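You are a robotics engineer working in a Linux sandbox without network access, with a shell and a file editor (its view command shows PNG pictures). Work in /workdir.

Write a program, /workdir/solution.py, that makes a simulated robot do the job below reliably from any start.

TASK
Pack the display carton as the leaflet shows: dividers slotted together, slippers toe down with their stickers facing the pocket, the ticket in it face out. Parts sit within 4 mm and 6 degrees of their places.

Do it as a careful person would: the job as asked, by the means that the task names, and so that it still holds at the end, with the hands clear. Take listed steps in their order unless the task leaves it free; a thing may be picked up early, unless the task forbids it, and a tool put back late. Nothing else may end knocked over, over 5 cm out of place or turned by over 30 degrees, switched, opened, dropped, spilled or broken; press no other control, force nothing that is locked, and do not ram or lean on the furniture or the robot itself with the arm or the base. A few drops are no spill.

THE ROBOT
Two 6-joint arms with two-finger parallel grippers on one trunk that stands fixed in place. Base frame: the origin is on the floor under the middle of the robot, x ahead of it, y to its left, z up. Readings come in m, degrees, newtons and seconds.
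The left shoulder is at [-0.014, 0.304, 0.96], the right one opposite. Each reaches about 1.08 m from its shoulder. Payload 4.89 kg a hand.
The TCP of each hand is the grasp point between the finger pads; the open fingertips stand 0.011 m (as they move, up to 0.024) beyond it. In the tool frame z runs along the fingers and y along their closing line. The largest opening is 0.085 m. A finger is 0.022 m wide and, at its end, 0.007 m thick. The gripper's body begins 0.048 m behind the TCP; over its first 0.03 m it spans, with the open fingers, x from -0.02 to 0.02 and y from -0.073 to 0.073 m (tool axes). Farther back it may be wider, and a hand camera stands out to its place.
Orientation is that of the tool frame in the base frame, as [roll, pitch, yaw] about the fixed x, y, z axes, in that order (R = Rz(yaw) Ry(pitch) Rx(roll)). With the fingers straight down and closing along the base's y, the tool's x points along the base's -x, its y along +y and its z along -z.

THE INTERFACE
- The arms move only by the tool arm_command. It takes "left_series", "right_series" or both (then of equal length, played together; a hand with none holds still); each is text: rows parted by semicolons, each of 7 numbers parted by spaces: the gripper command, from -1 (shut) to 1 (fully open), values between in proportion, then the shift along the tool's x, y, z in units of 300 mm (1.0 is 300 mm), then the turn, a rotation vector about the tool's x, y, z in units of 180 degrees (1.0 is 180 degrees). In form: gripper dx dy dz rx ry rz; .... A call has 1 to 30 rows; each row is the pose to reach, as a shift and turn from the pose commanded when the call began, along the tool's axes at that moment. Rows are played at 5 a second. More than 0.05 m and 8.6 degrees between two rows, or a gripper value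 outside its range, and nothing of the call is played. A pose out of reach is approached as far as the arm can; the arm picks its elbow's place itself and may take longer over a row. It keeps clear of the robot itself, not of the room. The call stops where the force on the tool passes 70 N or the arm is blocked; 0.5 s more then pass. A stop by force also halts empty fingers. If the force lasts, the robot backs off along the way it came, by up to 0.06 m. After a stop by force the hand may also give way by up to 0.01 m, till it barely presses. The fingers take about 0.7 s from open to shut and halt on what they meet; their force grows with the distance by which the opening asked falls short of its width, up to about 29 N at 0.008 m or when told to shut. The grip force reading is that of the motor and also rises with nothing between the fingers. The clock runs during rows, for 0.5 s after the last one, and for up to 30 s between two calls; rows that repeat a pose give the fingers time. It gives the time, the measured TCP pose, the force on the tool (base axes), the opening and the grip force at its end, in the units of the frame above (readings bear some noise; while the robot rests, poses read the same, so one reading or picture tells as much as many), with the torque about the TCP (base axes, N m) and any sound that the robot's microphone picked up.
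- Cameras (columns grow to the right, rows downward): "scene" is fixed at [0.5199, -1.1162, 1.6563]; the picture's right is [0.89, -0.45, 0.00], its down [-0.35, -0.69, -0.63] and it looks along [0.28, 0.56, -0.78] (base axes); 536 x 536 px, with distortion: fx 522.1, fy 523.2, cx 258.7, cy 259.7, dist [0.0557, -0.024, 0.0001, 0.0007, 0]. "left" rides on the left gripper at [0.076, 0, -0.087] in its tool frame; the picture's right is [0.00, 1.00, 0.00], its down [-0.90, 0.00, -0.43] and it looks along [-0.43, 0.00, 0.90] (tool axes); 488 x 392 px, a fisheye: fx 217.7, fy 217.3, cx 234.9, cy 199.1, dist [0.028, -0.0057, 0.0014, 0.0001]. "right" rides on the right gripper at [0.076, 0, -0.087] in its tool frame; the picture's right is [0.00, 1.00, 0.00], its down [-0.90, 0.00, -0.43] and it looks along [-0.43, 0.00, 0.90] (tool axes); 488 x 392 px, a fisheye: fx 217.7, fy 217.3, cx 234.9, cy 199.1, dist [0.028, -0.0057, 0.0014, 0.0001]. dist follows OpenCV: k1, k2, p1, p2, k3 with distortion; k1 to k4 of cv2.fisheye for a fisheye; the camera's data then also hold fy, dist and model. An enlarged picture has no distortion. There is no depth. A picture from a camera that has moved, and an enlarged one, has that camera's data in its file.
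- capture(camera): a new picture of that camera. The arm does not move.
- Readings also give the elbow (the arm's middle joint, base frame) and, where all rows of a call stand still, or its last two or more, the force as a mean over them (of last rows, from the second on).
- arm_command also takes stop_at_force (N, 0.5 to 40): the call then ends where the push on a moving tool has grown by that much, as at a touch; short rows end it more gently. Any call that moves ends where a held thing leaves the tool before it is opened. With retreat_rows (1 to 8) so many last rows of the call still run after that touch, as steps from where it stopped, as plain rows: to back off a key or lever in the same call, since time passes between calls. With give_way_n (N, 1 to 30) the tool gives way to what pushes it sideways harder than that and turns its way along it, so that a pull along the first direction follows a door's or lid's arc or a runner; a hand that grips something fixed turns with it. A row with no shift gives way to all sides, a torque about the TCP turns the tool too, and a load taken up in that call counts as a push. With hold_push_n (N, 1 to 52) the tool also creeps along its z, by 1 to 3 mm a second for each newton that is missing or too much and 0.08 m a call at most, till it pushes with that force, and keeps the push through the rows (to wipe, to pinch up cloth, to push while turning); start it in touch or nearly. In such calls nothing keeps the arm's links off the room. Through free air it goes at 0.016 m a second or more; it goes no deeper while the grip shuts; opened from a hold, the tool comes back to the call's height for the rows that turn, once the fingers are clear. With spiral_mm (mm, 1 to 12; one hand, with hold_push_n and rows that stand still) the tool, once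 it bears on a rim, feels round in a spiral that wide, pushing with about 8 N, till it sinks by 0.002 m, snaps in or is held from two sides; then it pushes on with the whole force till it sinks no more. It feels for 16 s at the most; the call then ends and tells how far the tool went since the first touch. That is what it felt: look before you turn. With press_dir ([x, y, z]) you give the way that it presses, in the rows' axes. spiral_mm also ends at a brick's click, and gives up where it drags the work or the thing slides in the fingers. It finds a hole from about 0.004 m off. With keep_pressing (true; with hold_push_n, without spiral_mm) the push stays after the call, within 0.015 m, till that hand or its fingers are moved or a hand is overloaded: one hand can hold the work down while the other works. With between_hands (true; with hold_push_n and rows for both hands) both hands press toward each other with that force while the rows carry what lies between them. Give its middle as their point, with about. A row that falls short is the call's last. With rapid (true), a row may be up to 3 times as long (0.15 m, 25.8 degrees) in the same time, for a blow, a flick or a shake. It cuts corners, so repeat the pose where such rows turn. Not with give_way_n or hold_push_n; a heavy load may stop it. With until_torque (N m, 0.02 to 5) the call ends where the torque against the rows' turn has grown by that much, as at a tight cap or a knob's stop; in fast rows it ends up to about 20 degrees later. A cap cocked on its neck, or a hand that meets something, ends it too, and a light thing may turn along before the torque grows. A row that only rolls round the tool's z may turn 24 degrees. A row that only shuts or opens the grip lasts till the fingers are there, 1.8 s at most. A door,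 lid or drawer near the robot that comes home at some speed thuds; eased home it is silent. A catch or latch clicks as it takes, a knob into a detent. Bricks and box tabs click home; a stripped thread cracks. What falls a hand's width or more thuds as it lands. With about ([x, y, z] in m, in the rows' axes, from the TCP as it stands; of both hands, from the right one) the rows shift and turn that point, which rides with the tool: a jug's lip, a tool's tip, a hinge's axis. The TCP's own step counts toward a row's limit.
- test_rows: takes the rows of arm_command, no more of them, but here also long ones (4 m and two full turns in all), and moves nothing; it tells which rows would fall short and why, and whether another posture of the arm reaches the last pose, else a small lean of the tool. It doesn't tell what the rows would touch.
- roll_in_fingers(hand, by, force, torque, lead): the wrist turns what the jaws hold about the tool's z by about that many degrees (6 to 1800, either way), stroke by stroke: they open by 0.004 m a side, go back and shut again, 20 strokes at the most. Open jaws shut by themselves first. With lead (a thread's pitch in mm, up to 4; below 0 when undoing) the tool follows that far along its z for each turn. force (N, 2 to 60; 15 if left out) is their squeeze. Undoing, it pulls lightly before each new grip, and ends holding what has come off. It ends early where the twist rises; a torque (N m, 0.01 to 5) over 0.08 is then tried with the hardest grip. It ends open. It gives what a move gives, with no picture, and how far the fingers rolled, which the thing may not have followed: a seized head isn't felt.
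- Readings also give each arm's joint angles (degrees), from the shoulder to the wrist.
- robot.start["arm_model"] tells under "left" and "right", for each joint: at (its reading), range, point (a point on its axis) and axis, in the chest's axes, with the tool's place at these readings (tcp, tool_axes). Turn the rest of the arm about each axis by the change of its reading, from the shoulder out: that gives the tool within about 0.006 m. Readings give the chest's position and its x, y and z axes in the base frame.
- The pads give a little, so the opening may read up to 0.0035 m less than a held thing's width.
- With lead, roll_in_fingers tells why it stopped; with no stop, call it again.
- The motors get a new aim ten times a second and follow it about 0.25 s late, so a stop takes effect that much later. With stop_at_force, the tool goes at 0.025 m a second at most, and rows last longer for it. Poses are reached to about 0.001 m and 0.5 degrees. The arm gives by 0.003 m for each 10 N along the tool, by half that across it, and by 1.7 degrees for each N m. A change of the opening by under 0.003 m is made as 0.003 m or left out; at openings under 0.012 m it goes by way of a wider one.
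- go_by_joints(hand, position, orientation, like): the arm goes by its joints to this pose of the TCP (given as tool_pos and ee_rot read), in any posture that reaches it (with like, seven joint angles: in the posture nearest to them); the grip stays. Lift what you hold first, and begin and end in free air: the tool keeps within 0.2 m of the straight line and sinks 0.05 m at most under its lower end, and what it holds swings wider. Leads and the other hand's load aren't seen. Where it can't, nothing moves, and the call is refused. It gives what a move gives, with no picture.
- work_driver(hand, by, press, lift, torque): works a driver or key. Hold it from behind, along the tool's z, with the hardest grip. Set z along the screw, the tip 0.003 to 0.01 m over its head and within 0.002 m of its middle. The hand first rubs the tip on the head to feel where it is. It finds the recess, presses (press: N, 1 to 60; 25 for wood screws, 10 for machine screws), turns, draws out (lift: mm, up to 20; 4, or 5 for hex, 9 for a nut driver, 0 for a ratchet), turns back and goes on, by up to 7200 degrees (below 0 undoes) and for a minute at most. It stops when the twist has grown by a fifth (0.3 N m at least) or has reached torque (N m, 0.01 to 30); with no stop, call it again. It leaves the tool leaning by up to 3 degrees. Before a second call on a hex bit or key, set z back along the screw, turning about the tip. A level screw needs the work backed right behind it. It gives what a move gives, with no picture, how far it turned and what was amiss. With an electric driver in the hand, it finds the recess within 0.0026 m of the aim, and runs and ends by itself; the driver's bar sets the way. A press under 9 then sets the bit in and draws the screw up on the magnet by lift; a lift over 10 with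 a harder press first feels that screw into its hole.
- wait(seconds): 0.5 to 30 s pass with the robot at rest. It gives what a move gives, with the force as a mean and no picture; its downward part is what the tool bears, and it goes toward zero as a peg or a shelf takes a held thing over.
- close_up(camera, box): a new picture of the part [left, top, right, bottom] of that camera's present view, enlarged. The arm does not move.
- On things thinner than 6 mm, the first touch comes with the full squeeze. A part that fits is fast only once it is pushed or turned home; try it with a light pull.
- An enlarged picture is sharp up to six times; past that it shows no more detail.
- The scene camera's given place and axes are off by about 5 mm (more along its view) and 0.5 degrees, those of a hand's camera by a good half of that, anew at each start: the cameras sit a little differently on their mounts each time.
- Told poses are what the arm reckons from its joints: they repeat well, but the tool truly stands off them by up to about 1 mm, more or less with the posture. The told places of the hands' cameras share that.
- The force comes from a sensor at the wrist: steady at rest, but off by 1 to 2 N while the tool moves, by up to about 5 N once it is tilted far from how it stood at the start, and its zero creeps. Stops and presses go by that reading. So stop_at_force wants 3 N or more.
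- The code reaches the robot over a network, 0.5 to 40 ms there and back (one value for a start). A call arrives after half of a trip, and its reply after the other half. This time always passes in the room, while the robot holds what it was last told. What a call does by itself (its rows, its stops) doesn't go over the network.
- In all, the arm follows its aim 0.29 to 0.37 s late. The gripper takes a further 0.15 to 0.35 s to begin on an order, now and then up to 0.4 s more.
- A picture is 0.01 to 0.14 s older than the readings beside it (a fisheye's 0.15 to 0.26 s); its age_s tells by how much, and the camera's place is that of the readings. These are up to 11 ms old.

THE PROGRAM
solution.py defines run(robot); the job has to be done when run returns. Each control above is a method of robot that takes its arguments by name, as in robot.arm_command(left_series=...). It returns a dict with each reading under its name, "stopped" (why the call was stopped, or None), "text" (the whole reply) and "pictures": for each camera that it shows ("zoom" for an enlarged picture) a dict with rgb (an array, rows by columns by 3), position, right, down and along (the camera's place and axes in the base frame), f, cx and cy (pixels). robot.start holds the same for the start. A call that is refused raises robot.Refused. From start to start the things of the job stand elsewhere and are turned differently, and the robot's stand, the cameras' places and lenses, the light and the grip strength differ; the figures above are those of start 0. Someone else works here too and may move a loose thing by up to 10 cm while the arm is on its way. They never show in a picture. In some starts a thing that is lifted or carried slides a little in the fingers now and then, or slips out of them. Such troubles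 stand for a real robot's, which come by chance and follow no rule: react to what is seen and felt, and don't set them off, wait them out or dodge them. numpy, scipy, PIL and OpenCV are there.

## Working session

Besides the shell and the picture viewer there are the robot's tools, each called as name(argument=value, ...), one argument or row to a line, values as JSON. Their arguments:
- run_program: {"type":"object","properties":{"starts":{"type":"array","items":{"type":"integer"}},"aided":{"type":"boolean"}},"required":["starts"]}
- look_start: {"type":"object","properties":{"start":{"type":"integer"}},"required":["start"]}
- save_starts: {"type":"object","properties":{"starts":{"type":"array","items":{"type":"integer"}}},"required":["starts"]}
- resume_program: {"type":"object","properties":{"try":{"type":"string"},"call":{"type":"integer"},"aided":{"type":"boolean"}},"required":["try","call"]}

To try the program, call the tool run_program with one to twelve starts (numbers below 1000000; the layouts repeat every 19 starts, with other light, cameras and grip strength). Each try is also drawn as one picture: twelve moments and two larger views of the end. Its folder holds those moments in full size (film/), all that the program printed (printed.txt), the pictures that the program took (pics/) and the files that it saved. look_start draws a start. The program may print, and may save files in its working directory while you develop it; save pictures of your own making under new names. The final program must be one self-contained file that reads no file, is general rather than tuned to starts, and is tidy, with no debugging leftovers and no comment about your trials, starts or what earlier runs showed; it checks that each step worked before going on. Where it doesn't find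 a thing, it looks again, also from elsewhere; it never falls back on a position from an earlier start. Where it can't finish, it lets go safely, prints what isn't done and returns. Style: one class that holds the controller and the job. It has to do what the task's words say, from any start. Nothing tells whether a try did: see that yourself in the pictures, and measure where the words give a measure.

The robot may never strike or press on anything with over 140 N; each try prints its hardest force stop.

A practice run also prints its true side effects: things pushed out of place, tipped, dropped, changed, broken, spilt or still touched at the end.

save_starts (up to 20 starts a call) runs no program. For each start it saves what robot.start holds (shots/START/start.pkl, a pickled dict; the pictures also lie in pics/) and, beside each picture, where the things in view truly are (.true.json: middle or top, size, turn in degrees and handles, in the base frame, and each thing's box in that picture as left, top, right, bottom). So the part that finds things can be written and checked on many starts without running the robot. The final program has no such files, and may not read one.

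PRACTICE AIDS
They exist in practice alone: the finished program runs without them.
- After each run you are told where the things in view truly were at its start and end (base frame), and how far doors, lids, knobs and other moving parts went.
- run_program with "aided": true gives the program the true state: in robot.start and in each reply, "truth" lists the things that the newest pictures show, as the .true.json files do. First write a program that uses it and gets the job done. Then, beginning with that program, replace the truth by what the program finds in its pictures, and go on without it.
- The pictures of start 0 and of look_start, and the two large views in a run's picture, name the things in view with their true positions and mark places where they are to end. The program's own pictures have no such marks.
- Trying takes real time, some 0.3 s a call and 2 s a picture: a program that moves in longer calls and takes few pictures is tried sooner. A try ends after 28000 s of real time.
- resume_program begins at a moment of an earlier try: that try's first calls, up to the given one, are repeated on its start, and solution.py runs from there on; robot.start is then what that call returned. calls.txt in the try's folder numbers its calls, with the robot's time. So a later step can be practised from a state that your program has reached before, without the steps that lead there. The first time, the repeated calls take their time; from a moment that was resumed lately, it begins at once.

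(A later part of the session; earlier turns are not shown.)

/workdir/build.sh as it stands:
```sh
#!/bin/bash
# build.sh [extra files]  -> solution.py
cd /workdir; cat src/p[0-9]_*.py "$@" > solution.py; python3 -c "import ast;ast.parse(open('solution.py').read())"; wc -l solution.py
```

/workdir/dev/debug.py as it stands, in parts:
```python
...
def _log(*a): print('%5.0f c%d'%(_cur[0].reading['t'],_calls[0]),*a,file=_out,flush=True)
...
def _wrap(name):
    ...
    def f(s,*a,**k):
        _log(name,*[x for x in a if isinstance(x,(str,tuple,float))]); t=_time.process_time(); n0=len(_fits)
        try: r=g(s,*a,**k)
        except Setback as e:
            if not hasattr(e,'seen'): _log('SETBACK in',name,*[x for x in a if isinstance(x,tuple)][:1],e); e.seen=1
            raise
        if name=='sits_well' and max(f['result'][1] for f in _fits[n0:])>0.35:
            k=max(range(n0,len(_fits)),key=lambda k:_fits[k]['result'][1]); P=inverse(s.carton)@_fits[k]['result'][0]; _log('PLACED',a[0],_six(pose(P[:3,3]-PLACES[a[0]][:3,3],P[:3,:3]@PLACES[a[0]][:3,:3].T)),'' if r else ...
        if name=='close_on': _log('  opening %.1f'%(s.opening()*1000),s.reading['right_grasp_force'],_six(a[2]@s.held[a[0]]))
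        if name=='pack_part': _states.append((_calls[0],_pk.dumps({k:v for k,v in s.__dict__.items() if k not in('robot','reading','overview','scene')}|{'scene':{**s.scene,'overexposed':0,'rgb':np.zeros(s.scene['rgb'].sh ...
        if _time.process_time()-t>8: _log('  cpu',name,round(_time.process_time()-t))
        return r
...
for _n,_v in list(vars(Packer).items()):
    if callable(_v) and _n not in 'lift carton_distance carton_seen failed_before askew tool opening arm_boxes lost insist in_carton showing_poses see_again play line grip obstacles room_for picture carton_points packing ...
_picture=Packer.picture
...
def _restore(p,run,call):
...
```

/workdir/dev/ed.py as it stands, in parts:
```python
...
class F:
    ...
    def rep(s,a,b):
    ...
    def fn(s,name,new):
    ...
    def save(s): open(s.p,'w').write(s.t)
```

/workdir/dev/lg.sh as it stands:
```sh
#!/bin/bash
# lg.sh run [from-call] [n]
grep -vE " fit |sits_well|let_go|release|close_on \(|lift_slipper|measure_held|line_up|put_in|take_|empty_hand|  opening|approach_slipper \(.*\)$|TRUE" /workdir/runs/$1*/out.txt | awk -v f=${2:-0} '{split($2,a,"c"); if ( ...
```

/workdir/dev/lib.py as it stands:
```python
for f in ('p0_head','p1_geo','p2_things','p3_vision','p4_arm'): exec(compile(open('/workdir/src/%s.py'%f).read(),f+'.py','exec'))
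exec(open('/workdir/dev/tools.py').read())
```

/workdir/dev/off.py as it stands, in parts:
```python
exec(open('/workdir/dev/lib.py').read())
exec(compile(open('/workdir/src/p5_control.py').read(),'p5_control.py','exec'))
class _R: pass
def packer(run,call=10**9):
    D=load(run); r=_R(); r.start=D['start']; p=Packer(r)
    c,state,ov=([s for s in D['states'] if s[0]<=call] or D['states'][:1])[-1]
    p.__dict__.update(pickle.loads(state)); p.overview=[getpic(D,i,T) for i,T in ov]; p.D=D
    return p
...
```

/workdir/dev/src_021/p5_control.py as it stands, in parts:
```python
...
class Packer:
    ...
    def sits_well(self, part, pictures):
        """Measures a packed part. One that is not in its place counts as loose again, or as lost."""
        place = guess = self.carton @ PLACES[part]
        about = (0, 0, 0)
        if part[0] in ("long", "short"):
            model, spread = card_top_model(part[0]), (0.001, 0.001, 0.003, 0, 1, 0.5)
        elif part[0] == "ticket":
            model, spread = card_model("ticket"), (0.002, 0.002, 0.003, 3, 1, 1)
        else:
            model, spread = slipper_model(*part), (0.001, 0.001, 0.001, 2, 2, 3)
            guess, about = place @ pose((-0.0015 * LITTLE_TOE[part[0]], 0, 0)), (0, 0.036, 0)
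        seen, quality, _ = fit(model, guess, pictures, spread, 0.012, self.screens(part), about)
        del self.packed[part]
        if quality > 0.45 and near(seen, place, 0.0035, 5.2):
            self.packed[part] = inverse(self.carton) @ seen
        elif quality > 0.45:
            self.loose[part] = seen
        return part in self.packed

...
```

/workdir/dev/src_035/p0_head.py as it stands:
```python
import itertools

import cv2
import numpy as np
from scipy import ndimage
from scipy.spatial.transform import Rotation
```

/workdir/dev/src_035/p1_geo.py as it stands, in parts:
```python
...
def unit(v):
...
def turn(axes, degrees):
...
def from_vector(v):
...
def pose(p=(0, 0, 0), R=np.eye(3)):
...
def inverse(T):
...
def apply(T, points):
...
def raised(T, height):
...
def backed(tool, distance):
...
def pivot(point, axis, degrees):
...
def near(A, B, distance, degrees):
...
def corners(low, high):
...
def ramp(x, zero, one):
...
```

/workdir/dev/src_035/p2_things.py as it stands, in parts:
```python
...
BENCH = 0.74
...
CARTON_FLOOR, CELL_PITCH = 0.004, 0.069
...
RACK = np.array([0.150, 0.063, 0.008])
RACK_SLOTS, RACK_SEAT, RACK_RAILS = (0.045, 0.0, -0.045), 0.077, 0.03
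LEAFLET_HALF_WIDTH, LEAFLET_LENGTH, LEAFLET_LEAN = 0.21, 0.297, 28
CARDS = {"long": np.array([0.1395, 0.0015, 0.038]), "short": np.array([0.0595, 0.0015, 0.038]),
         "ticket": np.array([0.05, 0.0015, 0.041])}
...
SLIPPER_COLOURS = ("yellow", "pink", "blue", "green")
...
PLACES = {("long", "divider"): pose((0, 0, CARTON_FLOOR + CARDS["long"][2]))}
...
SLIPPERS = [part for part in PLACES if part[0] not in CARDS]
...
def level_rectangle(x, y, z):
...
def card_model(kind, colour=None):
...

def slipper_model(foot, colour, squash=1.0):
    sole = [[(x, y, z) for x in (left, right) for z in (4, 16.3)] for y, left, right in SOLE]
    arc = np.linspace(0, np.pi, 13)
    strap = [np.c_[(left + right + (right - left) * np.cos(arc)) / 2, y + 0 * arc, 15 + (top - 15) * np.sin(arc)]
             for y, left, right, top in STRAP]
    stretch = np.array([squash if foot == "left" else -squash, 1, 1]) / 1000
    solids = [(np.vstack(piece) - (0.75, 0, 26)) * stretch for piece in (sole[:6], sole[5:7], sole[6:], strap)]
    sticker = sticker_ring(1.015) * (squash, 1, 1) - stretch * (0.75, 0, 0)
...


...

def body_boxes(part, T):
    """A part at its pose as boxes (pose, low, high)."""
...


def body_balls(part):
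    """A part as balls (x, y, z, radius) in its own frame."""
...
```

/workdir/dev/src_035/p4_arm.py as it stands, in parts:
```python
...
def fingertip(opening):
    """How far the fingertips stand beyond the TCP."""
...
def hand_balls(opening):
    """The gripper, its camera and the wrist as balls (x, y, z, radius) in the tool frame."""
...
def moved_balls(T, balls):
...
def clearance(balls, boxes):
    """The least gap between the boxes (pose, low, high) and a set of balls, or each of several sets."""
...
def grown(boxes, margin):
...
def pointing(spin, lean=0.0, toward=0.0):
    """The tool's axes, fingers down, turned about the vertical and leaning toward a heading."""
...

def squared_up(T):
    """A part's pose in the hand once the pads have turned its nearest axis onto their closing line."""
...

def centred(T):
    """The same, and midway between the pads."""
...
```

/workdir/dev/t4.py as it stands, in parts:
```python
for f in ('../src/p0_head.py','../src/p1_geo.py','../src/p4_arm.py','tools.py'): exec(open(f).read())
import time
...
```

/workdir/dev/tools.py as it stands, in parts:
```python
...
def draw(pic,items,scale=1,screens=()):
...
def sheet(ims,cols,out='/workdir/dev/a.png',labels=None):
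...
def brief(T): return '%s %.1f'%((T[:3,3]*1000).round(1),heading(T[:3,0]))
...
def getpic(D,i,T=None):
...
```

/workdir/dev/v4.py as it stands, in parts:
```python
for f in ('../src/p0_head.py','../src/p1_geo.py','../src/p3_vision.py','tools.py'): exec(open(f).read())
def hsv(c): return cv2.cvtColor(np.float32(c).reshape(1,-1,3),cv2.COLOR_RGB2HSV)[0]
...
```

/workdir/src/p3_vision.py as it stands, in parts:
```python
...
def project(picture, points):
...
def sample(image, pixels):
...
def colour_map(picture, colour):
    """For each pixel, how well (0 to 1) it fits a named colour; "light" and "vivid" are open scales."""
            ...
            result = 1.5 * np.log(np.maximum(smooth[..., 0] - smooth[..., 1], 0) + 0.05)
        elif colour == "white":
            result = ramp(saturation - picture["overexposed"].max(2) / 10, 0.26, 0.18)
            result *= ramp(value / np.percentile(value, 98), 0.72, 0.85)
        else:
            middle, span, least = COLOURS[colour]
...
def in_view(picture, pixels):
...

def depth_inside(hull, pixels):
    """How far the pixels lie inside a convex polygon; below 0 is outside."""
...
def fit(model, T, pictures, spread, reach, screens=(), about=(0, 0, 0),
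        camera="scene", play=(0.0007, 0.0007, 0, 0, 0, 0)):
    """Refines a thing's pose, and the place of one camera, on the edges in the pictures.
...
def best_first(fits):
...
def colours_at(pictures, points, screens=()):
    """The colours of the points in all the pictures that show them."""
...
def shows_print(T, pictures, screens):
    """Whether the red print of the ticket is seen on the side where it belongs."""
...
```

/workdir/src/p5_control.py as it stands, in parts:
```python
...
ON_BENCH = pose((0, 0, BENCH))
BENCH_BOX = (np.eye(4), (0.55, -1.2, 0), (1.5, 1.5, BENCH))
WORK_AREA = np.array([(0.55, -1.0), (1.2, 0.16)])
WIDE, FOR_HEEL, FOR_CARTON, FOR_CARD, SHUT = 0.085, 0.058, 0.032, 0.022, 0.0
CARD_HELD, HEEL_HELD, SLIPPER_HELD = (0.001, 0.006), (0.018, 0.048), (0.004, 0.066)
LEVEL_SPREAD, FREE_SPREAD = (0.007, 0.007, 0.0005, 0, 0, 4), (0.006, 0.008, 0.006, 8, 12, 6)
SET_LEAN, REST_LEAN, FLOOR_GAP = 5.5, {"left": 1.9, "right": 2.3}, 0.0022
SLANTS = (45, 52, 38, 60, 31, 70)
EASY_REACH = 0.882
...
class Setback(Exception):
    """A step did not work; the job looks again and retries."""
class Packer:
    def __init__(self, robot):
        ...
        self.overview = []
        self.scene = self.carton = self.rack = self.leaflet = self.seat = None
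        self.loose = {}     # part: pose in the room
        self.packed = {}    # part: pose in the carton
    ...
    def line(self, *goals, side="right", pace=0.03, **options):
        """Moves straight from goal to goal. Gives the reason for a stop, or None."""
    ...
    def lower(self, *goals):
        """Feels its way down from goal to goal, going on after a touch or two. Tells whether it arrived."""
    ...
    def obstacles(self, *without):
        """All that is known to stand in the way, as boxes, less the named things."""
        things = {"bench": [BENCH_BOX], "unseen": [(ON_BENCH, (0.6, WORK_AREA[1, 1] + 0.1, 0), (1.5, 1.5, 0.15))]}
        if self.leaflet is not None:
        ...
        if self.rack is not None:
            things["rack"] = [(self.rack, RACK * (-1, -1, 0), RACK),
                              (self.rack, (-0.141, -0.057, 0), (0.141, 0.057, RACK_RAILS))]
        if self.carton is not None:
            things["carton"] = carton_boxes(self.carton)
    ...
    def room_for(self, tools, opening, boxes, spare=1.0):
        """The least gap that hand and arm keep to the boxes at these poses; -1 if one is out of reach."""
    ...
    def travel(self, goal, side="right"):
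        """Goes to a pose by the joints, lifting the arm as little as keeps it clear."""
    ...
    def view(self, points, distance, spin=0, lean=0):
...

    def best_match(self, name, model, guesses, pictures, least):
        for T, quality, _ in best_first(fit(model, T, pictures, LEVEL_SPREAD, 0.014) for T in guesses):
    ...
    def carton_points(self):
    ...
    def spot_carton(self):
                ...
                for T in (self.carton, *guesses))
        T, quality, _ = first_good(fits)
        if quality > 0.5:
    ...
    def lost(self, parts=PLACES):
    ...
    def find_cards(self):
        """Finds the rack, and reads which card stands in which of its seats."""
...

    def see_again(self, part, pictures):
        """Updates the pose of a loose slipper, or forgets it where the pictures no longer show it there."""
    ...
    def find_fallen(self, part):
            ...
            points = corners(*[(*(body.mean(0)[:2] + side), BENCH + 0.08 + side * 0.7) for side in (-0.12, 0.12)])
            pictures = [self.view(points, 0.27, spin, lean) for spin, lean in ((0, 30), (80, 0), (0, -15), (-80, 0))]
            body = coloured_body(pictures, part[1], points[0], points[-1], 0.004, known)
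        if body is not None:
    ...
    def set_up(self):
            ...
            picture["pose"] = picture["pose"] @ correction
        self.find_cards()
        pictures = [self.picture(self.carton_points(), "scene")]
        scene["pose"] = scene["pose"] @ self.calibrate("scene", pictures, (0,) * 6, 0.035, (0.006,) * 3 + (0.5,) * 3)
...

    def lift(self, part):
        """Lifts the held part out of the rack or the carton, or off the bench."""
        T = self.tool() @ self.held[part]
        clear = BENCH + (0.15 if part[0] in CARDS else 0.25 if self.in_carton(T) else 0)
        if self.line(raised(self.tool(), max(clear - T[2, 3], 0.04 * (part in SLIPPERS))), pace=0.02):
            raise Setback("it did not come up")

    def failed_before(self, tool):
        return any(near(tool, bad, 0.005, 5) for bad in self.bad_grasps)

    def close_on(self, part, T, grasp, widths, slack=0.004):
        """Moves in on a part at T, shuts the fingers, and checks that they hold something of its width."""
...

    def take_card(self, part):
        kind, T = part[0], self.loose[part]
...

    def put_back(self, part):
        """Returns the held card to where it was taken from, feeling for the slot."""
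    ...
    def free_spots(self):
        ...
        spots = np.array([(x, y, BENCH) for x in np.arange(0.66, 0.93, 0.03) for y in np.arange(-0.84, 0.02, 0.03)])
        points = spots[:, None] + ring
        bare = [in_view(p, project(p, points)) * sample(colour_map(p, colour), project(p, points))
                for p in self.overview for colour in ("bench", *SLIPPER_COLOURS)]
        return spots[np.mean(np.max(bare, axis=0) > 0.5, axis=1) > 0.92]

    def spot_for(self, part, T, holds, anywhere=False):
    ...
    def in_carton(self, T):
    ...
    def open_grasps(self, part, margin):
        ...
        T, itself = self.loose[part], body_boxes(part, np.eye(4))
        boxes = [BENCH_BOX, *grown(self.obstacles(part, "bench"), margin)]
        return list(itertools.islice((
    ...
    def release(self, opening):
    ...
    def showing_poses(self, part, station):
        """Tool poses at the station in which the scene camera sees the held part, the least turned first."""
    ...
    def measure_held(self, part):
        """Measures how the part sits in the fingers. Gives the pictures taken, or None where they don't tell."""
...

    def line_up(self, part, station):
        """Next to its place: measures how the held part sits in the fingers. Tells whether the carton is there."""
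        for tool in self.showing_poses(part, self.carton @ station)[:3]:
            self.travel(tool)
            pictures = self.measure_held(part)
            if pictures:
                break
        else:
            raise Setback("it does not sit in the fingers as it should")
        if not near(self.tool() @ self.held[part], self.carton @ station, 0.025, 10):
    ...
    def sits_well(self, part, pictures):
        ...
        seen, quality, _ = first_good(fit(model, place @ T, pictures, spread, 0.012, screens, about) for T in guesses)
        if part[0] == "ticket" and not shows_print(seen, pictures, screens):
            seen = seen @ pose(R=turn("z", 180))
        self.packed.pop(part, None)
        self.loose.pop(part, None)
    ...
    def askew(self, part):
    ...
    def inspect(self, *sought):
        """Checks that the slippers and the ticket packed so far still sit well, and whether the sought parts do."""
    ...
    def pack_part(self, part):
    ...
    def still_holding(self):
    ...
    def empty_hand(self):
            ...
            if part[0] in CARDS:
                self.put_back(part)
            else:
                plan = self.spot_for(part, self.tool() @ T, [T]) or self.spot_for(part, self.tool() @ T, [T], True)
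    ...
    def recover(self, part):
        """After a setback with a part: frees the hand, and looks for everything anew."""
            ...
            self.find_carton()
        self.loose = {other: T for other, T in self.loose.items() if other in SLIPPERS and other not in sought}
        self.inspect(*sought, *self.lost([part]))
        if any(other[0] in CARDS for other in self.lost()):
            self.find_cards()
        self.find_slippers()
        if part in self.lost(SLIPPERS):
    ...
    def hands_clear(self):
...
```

```bash
cd /workdir; python3 dev/sum.py 037 -p | grep -vE "placed" | cut -c1-150; dev/lg.sh 037_start43 70 12; dev/lg.sh 037_start44 295 10; ls runs/037_start43 runs/037_start43/film
```

```text
== 037_start42 652 c332 empty_hand
   c251 approach_slipper Rg it is not where it was
   c263 Lb [ 3.2 -1.5 0. -0. 0.1 -0.5] q 0.89 f234
   true Lg 2.5 Lb 1.3 Lp 1.2 Ly 1.7 Ry 2.3 Rp 3.0 Rb 1.9 Rg 1.6
== 037_start43 298 c153 empty_hand
   c82 line_up Sd the held thing left the tool
   c97 pack_part Sd it is not found
   c111 pack_part Sd it is not found
   true Lg 455.3 Lb 236.7 Lp 518.0 Ly 236.5 Ry 416.3 Rp 173.6 Rb 235.8 Rg 344.8
== 037_start44 716 c370 empty_hand
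   c153 line_up Ly the held thing left the tool
   c299 line_up Tc the held thing left the tool
   c310 Tc [-4.6 -1.5 -2. -2.6 1.3 0.9] q 0.54 f329
   c314 pack_part Tc it is not found
   c324 Tc [-5. -1.1 -3.1 -3.2 0.9 0.5] q 0.71 f371
   c328 pack_part Tc it is not found
   c338 Tc [-4.7 -1. -1.3 -1.5 1.3 0.8] q 0.57 f418
   c352 Tc [-2.2 0.3 -1.9 0. 1. 0.7] q 0.53 f461
   true Lg 2.3 Lb 1.3 Lp 1.7 Ly 1.6 Ry 2.5 Rp 2.4 Rb 1.6 Rg 2.0
== 037_start45 677 c343 empty_hand
   c246 relay_slipper Rg it did not come up
   c273 approach_slipper Rg it is not where it was
   c283 Ry [ 1.5 -4.5 4.4 -0.4 1.9 -1.3] q 0.80 f291
   true Lg 1.7 Lb 2.5 Lp 2.7 Ly 2.2 Ry 1.6 Rp 2.1 Rb 2.1 Rg 2.1
== 037_start46 537 c273 empty_hand
   true Lg 1.8 Lb 0.7 Lp 1.0 Ly 3.6 Ry 2.5 Rp 2.5 Rb 1.5 Rg 1.5
== 037_start47 524 c274 empty_hand
   true Lg 3.5 Lb 3.0 Lp 2.4 Ly 2.7 Ry 2.2 Rp 0.8 Rb 2.0 Rg 1.6
== 037_start48 683 c350 empty_hand
   c206 relay_slipper Rp it did not come up
   c226 relay_slipper Rp it did not come up
   c227 STOP row 3 (right hand): the force on the tool passed its limit [-0.5, 0.9, 0.5] 0.0
   true Lg 2.8 Lb 1.5 Lp 2.1 Ly 3.0 Ry 2.0 Rp 1.7 Rb 0.7 Rg 1.3
== 037_start50 617 c314 empty_hand
   c298 Ry [ 1.4 -4.9 4.5 -0.5 2.3 -0.5] q 0.77 f257
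   true Lg 1.8 Lb 2.6 Lp 1.8 Ly 2.0 Ry 2.2 Rp 1.9 Rb 1.6 Rg 2.2
== 037_start51 600 c287 empty_hand
   c169 approach_slipper Ry it is not where it was
   true Lg 2.9 Lb 2.0 Lp 3.8 Ly 1.6 Ry 2.0 Rp 2.0 Rb 2.2 Rg 2.4
== 037_start52 582 c295 empty_hand
   c125 Lb [ 1.3 0.8 -0. -0.6 -3.5 0.4] q 0.97 f191
   true Lg 3.2 Lb 0.9 Lp 1.9 Ly 2.6 Ry 1.4 Rp 1.5 Rb 1.5 Rg 2.2
calibrate median 0.81 0.72@42:27 0.72@45:29 0.76@43:29 0.77@50:24 0.78@52:29
measure_held median 0.91 0.16@46:221 0.18@46:219 0.21@45:194 0.22@46:217 0.27@48:193
carton_seen median 0.93 0.74@45:231 0.75@42:211 0.77@43:273 0.77@43:305 0.77@45:283
sits_well median 0.77 0.00@43:243 0.06@51:219 0.07@43:213 0.07@43:275 0.09@51:220
see_again median 0.98 0.00@51:208 0.13@42:230 0.35@45:282 0.76@45:323 0.86@48:315
first placements 72 mean [ 1.6 -0.3  0.  -0.1 -2.   0.1] sd [0.4 0.6 0.  0.3 0.6 0.7] x [0.5 1.  1.3 1.6 1.9 2.2 2.4]

 157 c73 touch row 5 (right hand): the force on the tool changed by as muc [-0.1, 0.2, 0.1] 0.0027
 165 c77 PLACED sd2 [-0. 0.1 -0.1 0.1 0. -0. ] 
 165 c77 arrange_carton
 165 c77 pack_part sd3
 176 c82 MOVED short divider [0.895, -0.441, 0.782] -2.0 -> [0.716, -0.392, 0.765] -74.0 90 [0.764, 0.767]
 176 c82 STOP row 6 (right hand): the held thing left the tool; the comma [-0.2, 0.0, -0.7] 0.0
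 176 c82 SOUND ['heard: thud']
 178 c82 recover sd3
 180 c83 survey
 188 c89 inspect sd3
 192 c93 find_cards


 597 c299 MOVED size ticket [0.647, -0.496, 0.89] -90.0 -> [0.737, -0.491, 0.765] -89.0 90 [0.764, 0.767]
 597 c299 STOP row 5 (right hand): the held thing left the tool; the comma [0.7, 0.0, 0.6] 0.0
 597 c299 SOUND ['heard: thud']
 598 c299 recover tc
 600 c300 survey
 609 c306 inspect tc
 612 c310 PLACED lg [ 1.7 -0.1 -0. -0.1 -1.3 0.1] | lb [-0.7 -0.6 -0.1 -0.3 -4. -0. ] | lp [ 0.3 -0.8 -0.1 -0. -3.1 -0.1] | ly [ 0.8 0.4 -0. -0.6 -1.3 -0.2] | ry [-1.2 -0.7 -0. -0.2 0.9 -0. ] | rp [-1.7 -1. -0. -0.3 2. -0. ] | rb [-1.5 -0.7 0.1 -0.6 2.8 -0.5] | rg [-1.3 0. -0. -0.6 2.3 -0.2] | tc [-4.6 -1.5 -2. -2.6 1.3 0.9] NOTE bad q 0.54 f329
 612 c310 find_cards
 623 c314 find_slippers

runs/037_start43:
calls.txt
film
film.png
log.pkl
out.txt
pics
printed.txt
solution.py

runs/037_start43/film:
00_0s.png
01_21s.png
02_60s.png
03_78s.png
04_96s.png
05_116s.png
06_139s.png
07_165s.png
08_198s.png
09_222s.png
10_262s.png
11_302s.png
```

```bash
cd /workdir; for r in 43 44; do grep -A3 "find_cards$" runs/037_start$r/out.txt | grep -c fit; grep " fit .*find_cards" runs/037_start$r/out.txt | sed -E 's/.*(\[[0-9, ]+\])$/\1/' | uniq | head -8 | tr '\n' ' '; done
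```

```text
18
[7, 8] [34, 35] [42, 43] [50, 51] [58, 59] [66, 67] 21
[7, 8] [59, 60] [109, 110] [117, 118] [125, 126] [133, 134] [141, 142] 
```

```bash
cd /workdir; python3 dev/ms.py 0.8 2 037.43:p34 037.43:p35 037.44:p109 037.44:p110; python3 -c "
import cv2;print(cv2.imread('dev/a.png').shape)"
```

```text
(780, 780, 3)
```

View /workdir/dev/a.png

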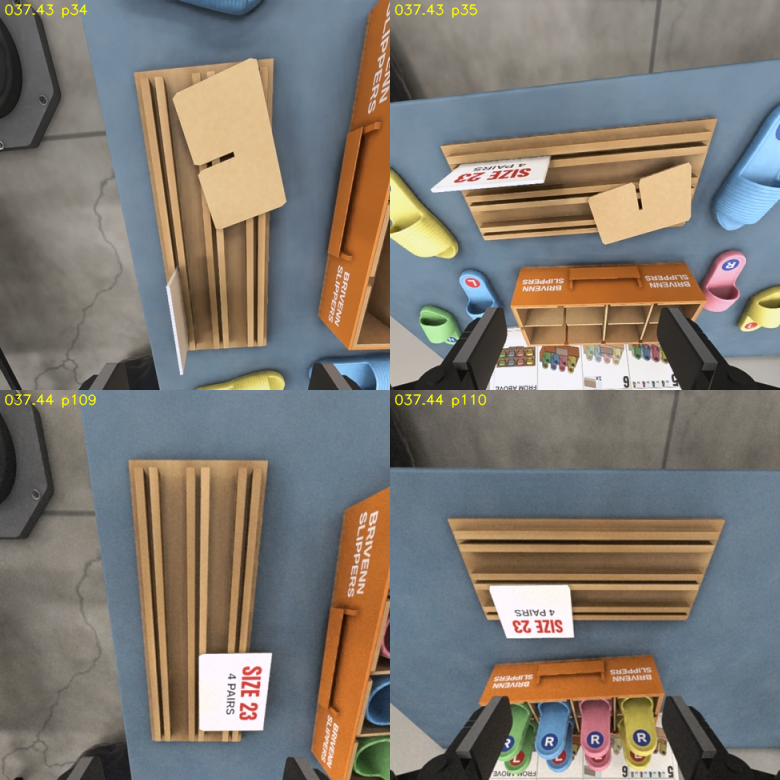

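```bash
cd /workdir
cat > dev/t1.py <<'E'
exec(open('/workdir/dev/off.py').read())
print(cv2.__version__, hasattr(cv2,'approxPolyN'))
p=packer('037_start44'); D=p.D
f=[f for f in D['fits'] if f['name']=='find_cards' and f['pics'][0][0]==109][0]
ims=[]
for i,T in f['pics']:
    pic=getpic(D,i,T)
    X,Y=np.meshgrid(np.arange(-0.17,0.0,0.0004),np.arange(-0.075,0.075,0.0004))
    P=np.dstack([X,Y,0*X+0.024])
    im=sample(pic['rgb'],project(pic,apply(p.rack,P))); ims.append(im)
    prof=im[:,200:350].mean((1,2)); g=np.gradient(prof)
    print([(round(Y[k,0]*1000,1),round(float(g[k]),2)) for k in range(1,len(g)-1) if abs(g[k])>0.012 and abs(g[k])>=max(abs(g[k-1]),abs(g[k+1]))])
sheet(ims,2)
for r in ['037_start42','037_start43','037_start44','037_start46','036_start49','037_start50']:
    p=packer(r,0); xs=np.arange(0.5,0.75,0.002)
    P=np.dstack(np.meshgrid(xs,np.arange(-0.85,0,0.02),BENCH))
    b=np.max([in_view(q,project(q,P))*sample(colour_map(q,'bench'),project(q,P)) for q in p.overview],0)
    m=b.mean(0); print(r,brief(p.rack),xs[np.argmax(m>0.5)],m[::12].round(2))
E
python3 dev/t1.py | sed 's/np.float64//g'
```

```text
4.12.0 True
[((-59.0), 0.03), ((-54.6), 0.04), ((-47.0), -0.11), ((-44.6), 0.03), ((-42.2), 0.1), ((-34.2), -0.09), ((-32.2), 0.03), ((-9.8), 0.07), ((-1.8), -0.08), ((3.0), 0.12), ((10.6), -0.08), ((35.4), 0.08), ((43.0), -0.09), ((45.8), -0.02), ((48.2), 0.11), ((55.8), -0.05), ((60.2), -0.04)]
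[((-68.6), -0.01), ((-65.8), 0.08), ((-64.2), -0.02), ((-55.0), 0.05), ((-47.4), -0.1), ((-41.8), 0.11), ((-34.6), -0.05), ((-10.2), 0.07), ((-2.2), -0.1), ((3.0), 0.1), ((10.2), -0.06), ((34.2), 0.05), ((43.0), -0.08), ((48.2), 0.07), ((54.6), -0.03), ((56.2), -0.04)]
037_start42 [ 693. -419.  740.] -89.8 0.5980000000000001 [0.   0.   0.   0.   0.35 1.   0.54 0.5  0.44 0.4  0.42]
037_start43 [ 693.1 -469.5  740. ] -89.8 0.6000000000000001 [0.   0.   0.   0.   0.   0.98 0.49 0.42 0.42 0.49 0.51]
037_start44 [ 691.8 -418.6  740. ] -89.8 0.5960000000000001 [0.   0.   0.   0.   0.91 0.91 0.39 0.35 0.46 0.46 0.52]
037_start46 [ 741.4 -468.8  740. ] -89.9 0.6400000000000001 [0.   0.   0.   0.   0.   0.   1.   0.99 0.49 0.53 0.49]
036_start49 [ 742.7 -418.7  740. ] -90.0 0.6420000000000001 [0.   0.   0.   0.   0.   0.   1.   1.   0.58 0.58 0.49]
037_start50 [ 693.3 -470.6  740. ] -90.0 0.5940000000000001 [0.   0.   0.   0.   1.   1.   0.51 0.51 0.53 0.55 0.58]
```

View /workdir/dev/a.png

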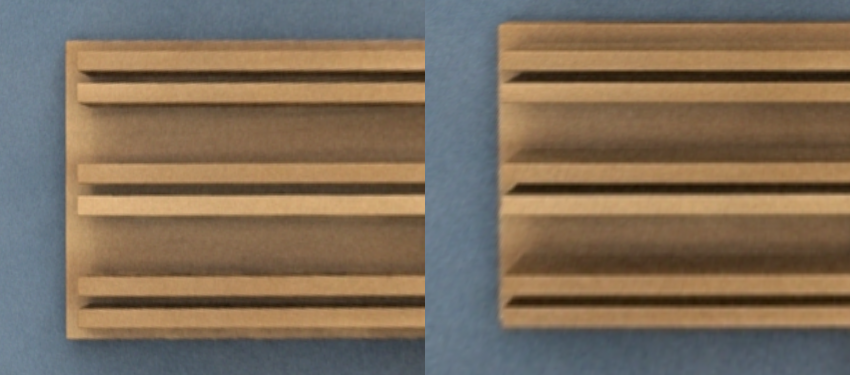

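```bash
cd /workdir/dev; cat > e.py <<'E'
from ed import F
f=F('src/p2_things.py')
f.rep('''RACK_SLOTS, RACK_SEAT, RACK_RAILS = (0.045, 0.0, -0.045), 0.077, 0.03
''','''RACK_SLOTS, RACK_SEAT, RAILS = (0.045, 0.0, -0.045), 0.077, np.array([0.14, 0.0105, 0.024])
''')
f.rep('''def slipper_model(foot''','''def card_points(kind):
    """Points all over a card, and points on its slots or its print."""
    x, y, z = CARDS[kind]
    face = itertools.product(np.linspace(0.004 - x, x - 0.004, 14), [0], np.linspace(0.004 - z, z - 0.004, 8))
    marks = {"long": ((-CELL_PITCH, 0, CELL_PITCH), (-y, y), np.linspace(0.004, 0.034, 12)),
             "short": ([0], (-y, y), np.linspace(-0.004, -0.034, 12)),
             "ticket": (np.linspace(-0.04, 0.04, 40), [-y], np.linspace(0.012, 0.03, 8))}[kind]
    return np.array(list(face)), np.array(list(itertools.product(*marks)))


def rack_seats(kind, quarter=0, along=(RACK_SEAT, -RACK_SEAT, 0)):
    """A card's poses in the slots of the rack, turned in its plane by so many quarters."""
    half, _, height = CARDS[kind][::-1] if quarter % 2 else CARDS[kind]
    return [pose((x, y, RACK[2] + height), turn("y", 90 * quarter))
            for y in RACK_SLOTS[::-1] for x in along if abs(x) + half < RAILS[0]]


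def slipper_model(foot''')
f.rep('''def body_boxes(part''','''def rack_boxes(T):
    return [(T, RACK * (-1, -1, 0), RACK), *((T @ pose((0, y, 0)), RAILS * (-1, -1, 0), RAILS) for y in RACK_SLOTS)]


def body_boxes(part''')
f.save()

f=F('src/p3_vision.py')
f.fn('shows_print','''
def card_guesses(kind, picture):
    """Poses in which a card's face would be one of the large, evenly coloured patches of a picture."""
    light = cv2.GaussianBlur(colour_map(picture, "light"), (0, 0), 0.8)
    coloured = colour_map(picture, "grey" if kind == "ticket" else "card") - colour_map(picture, "orange") > 0.5
    face, found = np.array(level_rectangle(*CARDS[kind][::2], 0)), []
    for limit in (0.03, 0.07):
        even = ndimage.binary_fill_holes(coloured & (np.hypot(*np.gradient(light)) < limit))
        patches, _ = ndimage.label(ndimage.binary_opening(even, iterations=4))
        for patch in np.flatnonzero(np.bincount(patches.ravel()) > 700)[1:]:
            hull = cv2.convexHull(np.argwhere(ndimage.binary_dilation(patches == patch, iterations=2).T))
            quad = (cv2.approxPolyN(hull, 4).reshape(4, 2) - picture["centre"]) / picture["f"]
            for first in (0, 1):
                _, turns, shifts, errors = cv2.solvePnPGeneric(face, np.roll(quad, first, 0), np.eye(3), None,
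                                                               flags=cv2.SOLVEPNP_IPPE)
                found += [picture["pose"] @ pose(shift.ravel(), from_vector(vector) @ turn("x", 90))
                          for vector, shift, error in zip(turns, shifts, errors) if error * shift[2] < 0.008]
    return [T for T in found if -0.03 < T[2, 3] - BENCH < 0.18]


def plain_at(points, kind, T, pictures, screens):
    """Whether the points of a card at T have the colour of most of its face, in the pictures that show them."""
    results = [np.zeros(0, bool)]
    for picture in pictures:
        face = colours_at([picture], apply(T, card_points(kind)[0]), screens)
        side = unit(apply(inverse(T), picture["pose"][:3, 3]))[1]
        if len(face) > 10 and abs(side) > 0.2 and np.any(points[:, 1] * side >= 0):
            colours = colours_at([picture], apply(T, points[points[:, 1] * side >= 0]), screens)
            results.append(np.all(np.abs(colours / (np.median(face, axis=0) + 1e-3) - 1) < 0.18, axis=1))
    return np.concatenate(results)


def right_way_round(kind, T, pictures, screens):
    """Of the four poses in which a card has the same outline, the one that its slots or its print speak for."""
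    turned = [T @ np.diag([x, x * z, z, 1]) for z in (1, -1) for x in (1, -1)]
    return max(turned, key=lambda T: np.sum(0.85 - plain_at(card_points(kind)[1], kind, T, pictures, screens)))
''')
f.rep('''        elif colour == "white":
            result = ramp(saturation - picture["overexposed"].max(2) / 10, 0.26, 0.18)
            result *= ramp(value / np.percentile(value, 98), 0.72, 0.85)
''','''        elif colour in ("white", "grey"):
            result = ramp(saturation - picture["overexposed"].max(2) / 10, 0.26, 0.18)
            result *= ramp(value / np.percentile(value, 98) + 0.3 * (colour == "grey"), 0.72, 0.85)
''')
f.save()

f=F('src/p4_arm.py')
f.rep('''def squared_up(T):''','''@functools.cache
def card_pinches(kind):
    """Pinches on the edges of a card, the surest first: the tool in its frame, the opening, and how it is then held.

    The pads may be tilted against the card, which turns in between them as it is lifted."""
    found = []
    for quarter, at, slant, tilt, depth, spin in itertools.product(
            range(4), (0, 0.5, -0.5, 1, -1), (0, 25, -25, 50, -50), (0, 18, -18, 34, -34, 48, -48),
            (0.024, 0.017, 0.012), (0, 180)):
        half, _, height = CARDS[kind][::-1] if quarter % 2 else CARDS[kind]
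        edge = pose(R=turn("y", 90 * quarter)) @ pose((at * (half - 0.01), 0, height), pointing(spin, slant))
        overlap = depth + 0.011 * abs(np.tan(np.radians(slant)))
        flat = backed(edge, fingertip(0) - depth)
        grasp = flat @ pivot(np.array([0, 0, fingertip(0) - overlap / 2]), (1, 0, 0), tilt)
        doubt = abs(tilt) / 20 - 150 * depth + abs(slant) / 100 + 4 * abs(inverse(flat)[0, 3])
        found.append((doubt, grasp, 0.012 + overlap * abs(np.sin(np.radians(tilt))), inverse(flat)))
    found.sort(key=lambda item: item[0])
    return [item[1:] for item in found], np.array([moved_balls(G, hand_balls(opening)) for _, G, opening, _ in found])


def squared_up(T):''')
f.save()
F('src/p0_head.py').rep('import itertools','import functools\nimport itertools').save()

f=F('src/p5_control.py')
f.rep('''            things["rack"] = [(self.rack, RACK * (-1, -1, 0), RACK),
                              (self.rack, (-0.141, -0.057, 0), (0.141, 0.057, RACK_RAILS))]
''','''            things["rack"] = rack_boxes(self.rack)
''')
f.rep('''BENCH_BOX = (np.eye(4), (0.55, -1.2, 0), (1.5, 1.5, BENCH))
''','')
f.rep('''        self.scene = self.carton = self.rack = self.leaflet = self.seat = None
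''','''        self.bench = (np.eye(4), np.array([WORK_AREA[0, 0], -1.2, 0]), np.array([1.5, 1.5, BENCH]))
        self.scene = self.carton = self.rack = self.leaflet = None
''')
f.rep('''{"bench": [BENCH_BOX], "unseen"''','''{"bench": [self.bench], "unseen"''')
f.rep('''boxes = [BENCH_BOX, *grown''','''boxes = [self.bench, *grown''')
f.rep('''    def best_match(self''','''    def view_all_round(self, points):
        return [self.view(points, 0.27, spin, lean) for spin, lean in ((0, 30), (80, 0), (0, -15), (-80, 0))]

    def find_bench_edge(self):
        points = np.dstack(np.meshgrid(np.arange(WORK_AREA[0, 0], 0.75, 0.002), np.arange(-0.85, 0, 0.02), BENCH))
        bare = np.mean(best_colour(self.overview, ["bench"], points), axis=0) > 0.4
        self.bench[1][0] = points[0, bare.argmax(), 0] - 0.004

    def best_match(self''')
f.rep('''        points = spots[:, None] + ring
        bare = [in_view(p, project(p, points)) * sample(colour_map(p, colour), project(p, points))
                for p in self.overview for colour in ("bench", *SLIPPER_COLOURS)]
        return spots[np.mean(np.max(bare, axis=0) > 0.5, axis=1) > 0.92]
''','''        bare = best_colour(self.overview, ["bench", *SLIPPER_COLOURS], spots[:, None] + ring) > 0.5
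        return spots[bare.mean(1) > 0.92]
''')
f.rep('''            pictures = [self.view(points, 0.27, spin, lean) for spin, lean in ((0, 30), (80, 0), (0, -15), (-80, 0))]
''','''            pictures = self.view_all_round(points)
''')
f.rep('''        self.find_cards()
        pictures = [self.picture(self.carton_points(), "scene")]''','''        self.find_bench_edge()
        self.find_cards()
        pictures = [self.picture(self.carton_points(), "scene")]''')
f.rep('''    def see_again(self''','''    def match_card(self, part, pictures, guesses):
        """Looks for a card at the guessed poses, then in any pose. Tells whether it is found."""
        self.loose.pop(part, None)
        kind, screens, tried = part[0], self.screens(), []

        def fits():
            for guess in itertools.chain(guesses, (T for p in pictures for T in card_guesses(kind, p))):
                if not any(near(guess, other, 0.006, 6) for other in tried):
                    tried.append(guess)
                    T, quality, _ = fit(card_model(kind)[:1], guess, pictures, CARD_SPREAD, 0.016, screens)
                    plain = plain_at(card_points(kind)[0], kind, T, pictures, grown(screens, 0.004))
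                    yield T, quality * min(plain.sum() / max(0.75 * len(plain), 30), 1), None

        T, quality, _ = first_good(fits(), 0.88)
        if quality > 0.62:
            self.loose[part] = right_way_round(kind, T, pictures, screens)
        return part in self.loose

    def look_at_card(self, part, T):
        reach = np.linalg.norm(CARDS[part[0]]) + 0.02
        points = T[:3, 3] + corners((-reach, -reach, -0.02), (reach, reach, 0.02))
        return self.match_card(part, self.view_all_round(points), [T])

    def find_cards_again(self):
        """Checks on the loose cards, and looks for the lost ones, which may lie anyhow round the rack."""
        pictures = self.view_all_round(apply(self.rack, corners((-0.22, -0.1, 0), (0.22, 0.16, 0.06))))
        cards = [part for part in PLACES if part[0] in CARDS]
        for part in [part for part in cards if part in self.loose]:
            self.match_card(part, pictures, [self.loose[part]])
        for part in self.lost(cards):
            seats = [self.rack @ seat for seat in rack_seats(part[0], along=np.linspace(-RACK_SEAT, RACK_SEAT, 7))]
            if self.match_card(part, pictures, seats) or self.match_card(part, self.overview, seats[:1]):
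                self.look_at_card(part, self.loose[part])

    def see_again(self''')
f.fn('lift','''
    def lift(self, part):
        """Lifts the held part out of the rack or the carton, or off the bench."""
        T = self.tool() @ self.held[part]
        clear = BENCH + (0.115 if part[0] in CARDS else 0.184 if self.in_carton(T) else 0)
        height = max(clear - moved_balls(T, body_balls(part))[:, 2].min(), 0.04 * (part in SLIPPERS))
        goal = raised(self.tool(), height)
        if self.line(goal, pace=0.02) and (not self.still_holding() or self.line(goal, pace=0.02)):
            raise Setback("it did not come up")
''')
f.fn('take_card','''
    def card_grasp(self, part):
        """A grasp on the top edge of a loose card by which it can be put into its place; or None."""
        kind, T, place = part[0], self.loose[part], self.carton @ PLACES[part]
        along, over = {"long": (0.02, 0), "short": (0.025, 0), "ticket": (0, 0.009)}[kind]
        there = self.obstacles("carton", part, *self.packed)
        here = there if self.askew(part) else self.obstacles(part)
        for slant, spin in itertools.product((0, 10, 20, -10, -20), (0, 180)):
            grasp = pose(R=turn("z", spin)) @ pose((-along, 0, CARDS[kind][2] + over), pointing(0, slant))
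            if all(self.room_for([at @ grasp, backed(at @ grasp, 0.05), raised(at @ grasp, 0.1)], FOR_CARD, boxes)
                   > 0.003 for at, boxes in ((T, here), (place, there))):
                return grasp
        return None

    def take_card(self, part):
        for _ in range(6):
            grasp = self.card_grasp(part)
            if grasp is not None:
                self.asked["right"] = FOR_CARD
                self.travel(backed(self.loose[part] @ grasp, 0.05))
                return self.close_on(part, self.loose[part], grasp, CARD_HELD)
            plan = self.pinch_for(part, self.loose[part], 0.001)
            if not self.look_at_card(part, self.pick_up_card(part, *plan) if plan else self.slide_card(part)):
                raise Setback("it is not where it was left")
        raise Setback("its top edge cannot be gripped")

    def seat_for(self, part, held, quarters=(0, 1, 3, 2)):
        """A free seat in the rack into which a card that is held like this can be put; or None."""
        boxes, others = self.obstacles(part), self.obstacles(part, "rack", "bench")
        for seat, spin in ((seat, spin) for k in quarters for seat in rack_seats(part[0], k) for spin in (0, 180)):
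            T = self.rack @ pose(seat[:3, 3], turn("z", spin) @ seat[:3, :3])
            tool = T @ inverse(held)
            if (tool[2, 2] < -0.3 and clearance(moved_balls(T, body_balls(part)), others) > 0.012
                    and self.room_for([tool, backed(tool, 0.06), raised(tool, 0.1)], FOR_CARD, boxes) > 0.004):
                return T
        return None

    def pinch_for(self, part, T, margin):
        """A pinch on a card at T, and a seat in the rack for it then, upright if may be; or None."""
        boxes, (pinches, balls) = self.obstacles(part), card_pinches(part[0])
        gaps = clearance(balls, [(inverse(T) @ at, low, high) for at, low, high in boxes])
        free = list(itertools.islice((
            (G, opening, held) for (G, opening, held), gap in zip(pinches, gaps) if gap > margin
            and self.room_for([backed(T @ G, by) for by in (0, 0.025, 0.05)]
                              + [raised(T @ G, up) for up in (0.03, 0.06, 0.12)], opening, boxes) > margin), 150))
        for quarters, pinch in itertools.product(([0], [1, 3]), free):
            seat = self.seat_for(part, pinch[2], quarters)
            if seat is not None:
                return *pinch, seat
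        return None

    def pick_up_card(self, part, grasp, opening, held, seat):
        """Pinches a fallen card and stands it in the rack. Gives its pose there."""
        T, self.asked["right"] = self.loose[part], opening
        self.travel(backed(T @ grasp, 0.05))
        self.close_on(part, T, grasp, (CARD_HELD[0], opening))
        self.held[part] = held
        self.lift(part)
        self.stand_in_rack(part, seat)
        return seat

    def stand_in_rack(self, part, seat):
        """Stands the held card in a seat of the rack, feeling for the slot."""
        if not self.measure_near(part, raised(seat, 0.1)) and not self.still_holding():
            raise Setback("it has left the fingers")
        tool = seat @ inverse(centred(self.held[part]))
        if self.room_for([tool], FOR_CARD, self.obstacles(), 0.3) < 0:
            tool = raised(tool, 0.01)
        self.travel(raised(tool, 0.1))
        for aside in (0, 0.0015, -0.0015, 0.003, -0.003, 0):
            self.line(raised(tool @ pose((0, aside, 0)), 0.03))
            if self.lower(raised(tool @ pose((0, aside / 2, 0)), 0.002)):
                break
        self.release(FOR_CARD)
        self.loose[part] = seat
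        self.line(backed(self.tool(), 0.06))

    def stays_up(self, part, T, shift):
        """Whether a card that lies flat can slide that far, past all other things and not off what bears it."""
        on_rack = T[2, 3] > BENCH + RAILS[2] / 2
        top = (self.rack, *(side * (RAILS + (0, RACK_SLOTS[0], 0)) for side in (-1, 1))) if on_rack else self.bench
        middle = apply(inverse(top[0]), T[:3, 3] + shift)
        balls = np.array([moved_balls(pose(share * shift) @ T, body_balls(part)) for share in np.linspace(0, 1, 20)])
        gaps = clearance(balls, self.obstacles(part, "bench", *["rack"] * on_rack))
        return np.minimum(middle - top[1], top[2] - middle)[:2].min() > 0.008 and gaps.min() > min(gaps[0], 0.004) - 0.001

    def slide_card(self, part):
        """Presses on a card that lies flat, and slides it till an edge stands free. Gives its pose then."""
        T, boxes = self.loose[part], self.obstacles(part)
        shifts = [turn("z", a) @ self.rack[:3, 0] * length for length in np.arange(0.015, 0.2, 0.015)
                  for a in range(0, 360, 15)]
        for shift in (shift for shift in shifts if self.stays_up(part, T, shift)):
            presses = [pose(T[:3, 3] + (0, 0, fingertip(0)), pointing(spin)) for spin in range(-90, 91, 45)]
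            presses = [tool for tool in presses if self.room_for(
                [pose(share * shift) @ raised(tool, 0.008) for share in (0, 0.5, 1)], SHUT, boxes) > 0.003]
            if presses and self.pinch_for(part, pose(shift) @ T, 0.005):
                break
        else:
            raise Setback("there is no way to grip it")
        self.asked["right"] = SHUT
        self.travel(raised(presses[0], 0.07))
        self.line(raised(presses[0], 0.012))
        self.line(raised(presses[0], -0.003), pace=0.001, stop_at_force=3)
        self.line(pose(shift) @ self.tool(), pace=0.004, hold_push_n=4)
        self.line(raised(self.tool(), 0.07))
        return pose(shift) @ T
''')
f.fn('put_back','')
f.rep('''    def line_up(self, part, station):
        """Next to its place: measures how the held part sits in the fingers. Tells whether the carton is there."""
        for tool in self.showing_poses(part, self.carton @ station)[:3]:
            self.travel(tool)
            pictures = self.measure_held(part)
            if pictures:
                break
        else:
''','''    def measure_near(self, part, station):
        """Shows the held part to the cameras till it is measured. Gives the pictures, or None."""
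        for tool in self.showing_poses(part, station)[:3]:
            self.travel(tool)
            pictures = self.measure_held(part)
            if pictures:
                return pictures
        return None

    def line_up(self, part, station):
        """Next to its place: measures how the held part sits in the fingers. Tells whether the carton is there."""
        pictures = self.measure_near(part, self.carton @ station)
        if not pictures:
''')
f.rep('''        if part[0] == "ticket" and not shows_print(seen, pictures, screens):
            seen = seen @ pose(R=turn("z", 180))
''','''        if part[0] == "ticket":
            seen = right_way_round("ticket", seen, pictures, screens)
''')
f.rep('''                self.put_back(part)
''','''                seat = self.seat_for(part, centred(T))
                if seat is None:
                    raise Setback("there is no room for it in the rack")
                self.stand_in_rack(part, seat)
''')
f.rep('''        self.loose = {other: T for other, T in self.loose.items() if other in SLIPPERS and other not in sought}
        self.inspect(*sought, *self.lost([part]))
        if any(other[0] in CARDS for other in self.lost()):
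            self.find_cards()
''','''        self.loose = {other: T for other, T in self.loose.items() if other not in sought}
        self.inspect(*sought, *self.lost([part]))
        if part[0] in CARDS and part not in self.packed and not self.askew(part):
            self.find_cards_again()
''')
f.rep('''LEVEL_SPREAD, FREE_SPREAD = (0.007, 0.007, 0.0005, 0, 0, 4), (0.006, 0.008, 0.006, 8, 12, 6)
''','''LEVEL_SPREAD, FREE_SPREAD = (0.007, 0.007, 0.0005, 0, 0, 4), (0.006, 0.008, 0.006, 8, 12, 6)
CARD_SPREAD = (0.006, 0.005, 0.004, 6, 3, 3)
''')
f.save()
f=F('src/p3_vision.py')
f.fn('first_good','''
def first_good(fits, good=0.8):
    """The first fit that leaves no doubt, or else the best one."""
    doubtful = []
    for result in fits:
        if result[1] > good:
            return result
        doubtful.append(result)
    return best_first(doubtful)[0]
''')
f.rep('''def depth_inside(''','''def best_colour(pictures, colours, points):
    """How well each point fits one of the colours, in the picture where it does so best."""
    return np.max([in_view(p, project(p, points)) * sample(colour_map(p, colour), project(p, points))
                   for p in pictures for colour in colours], axis=0)


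def depth_inside(''')
f.save()
E
python3 e.py; cd ..
sed -i "s/p.overview=\[getpic/p.overview=[getpic/" dev/off.py
cat > dev/t1.py <<'E'
exec(open('/workdir/dev/off.py').read())
ims=[]
for run,first,part in (('037_start43',34,('short','divider 3')),('037_start44',109,('ticket','card'))):
    p=packer(run); D=p.D; p.find_bench_edge()
    f=[f for f in D['fits'] if f['name']=='find_cards' and f['pics'][0][0]==first][0]
    pics=[getpic(D,i,T) for i,T in f['pics']]
    t=time.time(); print([len(card_guesses(part[0],q)) for q in pics],p.bench[1]); ok=p.match_card(part,pics,[]); print(ok,time.time()-t)
    if ok:
        T=p.loose[part]; print(T); ims+=[draw(q,[(card_model(part[0]),T)],0.6) for q in pics[:1]]
        t=time.time(); r=p.pinch_for(part,T,0.001); print(r and (T@r[0],r[1],r[3]),time.time()-t)
sheet(ims,2)
E
python3 dev/t1.py
```

```text
[6, 6] [ 0.6 -1.2  0. ]
True 0.43449854850769043
[[-0.27  0.02  0.96  0.72]
 [ 0.96  0.01  0.27 -0.39]
 [-0.01  1.   -0.02  0.77]
 [ 0.    0.    0.    1.  ]]
None 1.227705717086792
[11, 12] [ 0.59 -1.2   0.  ]
True 0.6145484447479248
[[ 0.01 -0.01  1.    0.74]
 [-1.    0.01  0.01 -0.49]
 [-0.01 -1.   -0.01  0.77]
 [ 0.    0.    0.    1.  ]]
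(array([[-0.9 , -0.32, -0.3 ,  0.77],
       [-0.44,  0.67,  0.61, -0.54],
       [ 0.  ,  0.67, -0.74,  0.77],
       [ 0.  ,  0.  ,  0.  ,  1.  ]]), np.float64(0.03364735116707952), array([[ 0.  ,  1.  ,  0.  ,  0.65],
       [-1.  ,  0.  ,  0.  , -0.5 ],
       [ 0.  ,  0.  ,  1.  ,  0.79],
       [ 0.  ,  0.  ,  0.  ,  1.  ]])) 1.343855857849121
```

```bash
cd /workdir; sed -i "s/'lift carton_distance/'stays_up seat_for pinch_for view_all_round card_grasp measure_near lift carton_distance/" dev/debug.py
python3 - <<'E'
s=open('/workdir/dev/debug.py').read()
s=s.replace("        if name=='close_on':","""        if name=='match_card':
            T=s.loose.get(a[0]); k=max(range(n0,len(_fits)),key=lambda k:_fits[k]['result'][1]); tr=[t for t in _truth.get('now',[]) if t['name'].startswith({'ticket':'size'}.get(a[0][0],a[0][0]))]
            _log('CARD',a[0][0],'f%d q%.2f n%d'%(k,_fits[k]['result'][1],len(_fits)-n0),*(['none'] if T is None else [(apply(inverse(s.rack),T[:3,3])*1000).round(),'up',(T[:3,2]@s.rack[:3,:3]).round(2).tolist(),'err %.1f'%min([np.linalg.norm(T[:3,3]-t['centre'])*1000 for t in tr] or [-1])]))
        if name=='close_on':""")
open('/workdir/dev/debug.py','w').write(s)
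E
cat > dev/j.py <<'E'
def job(p):
    run,call,part=('037_start43',82,('short','divider 3')) if p.reading['t']<400 else ('037_start44',299,('ticket','card'))
    _restore(p,run,call); p.find_bench_edge(); p.loose.pop(part)
    for _ in range(3):
        try:
            p.recover(part); p.pack_part(part); break
        except Setback: pass
    p.hands_clear()
E
./build.sh dev/debug.py dev/j.py; sed -n '82,83p' runs/037_start43/calls.txt | cut -c1-100
```

```text
1806 solution.py
82 177.8 s arm_command
83 179.7 s arm_command
```

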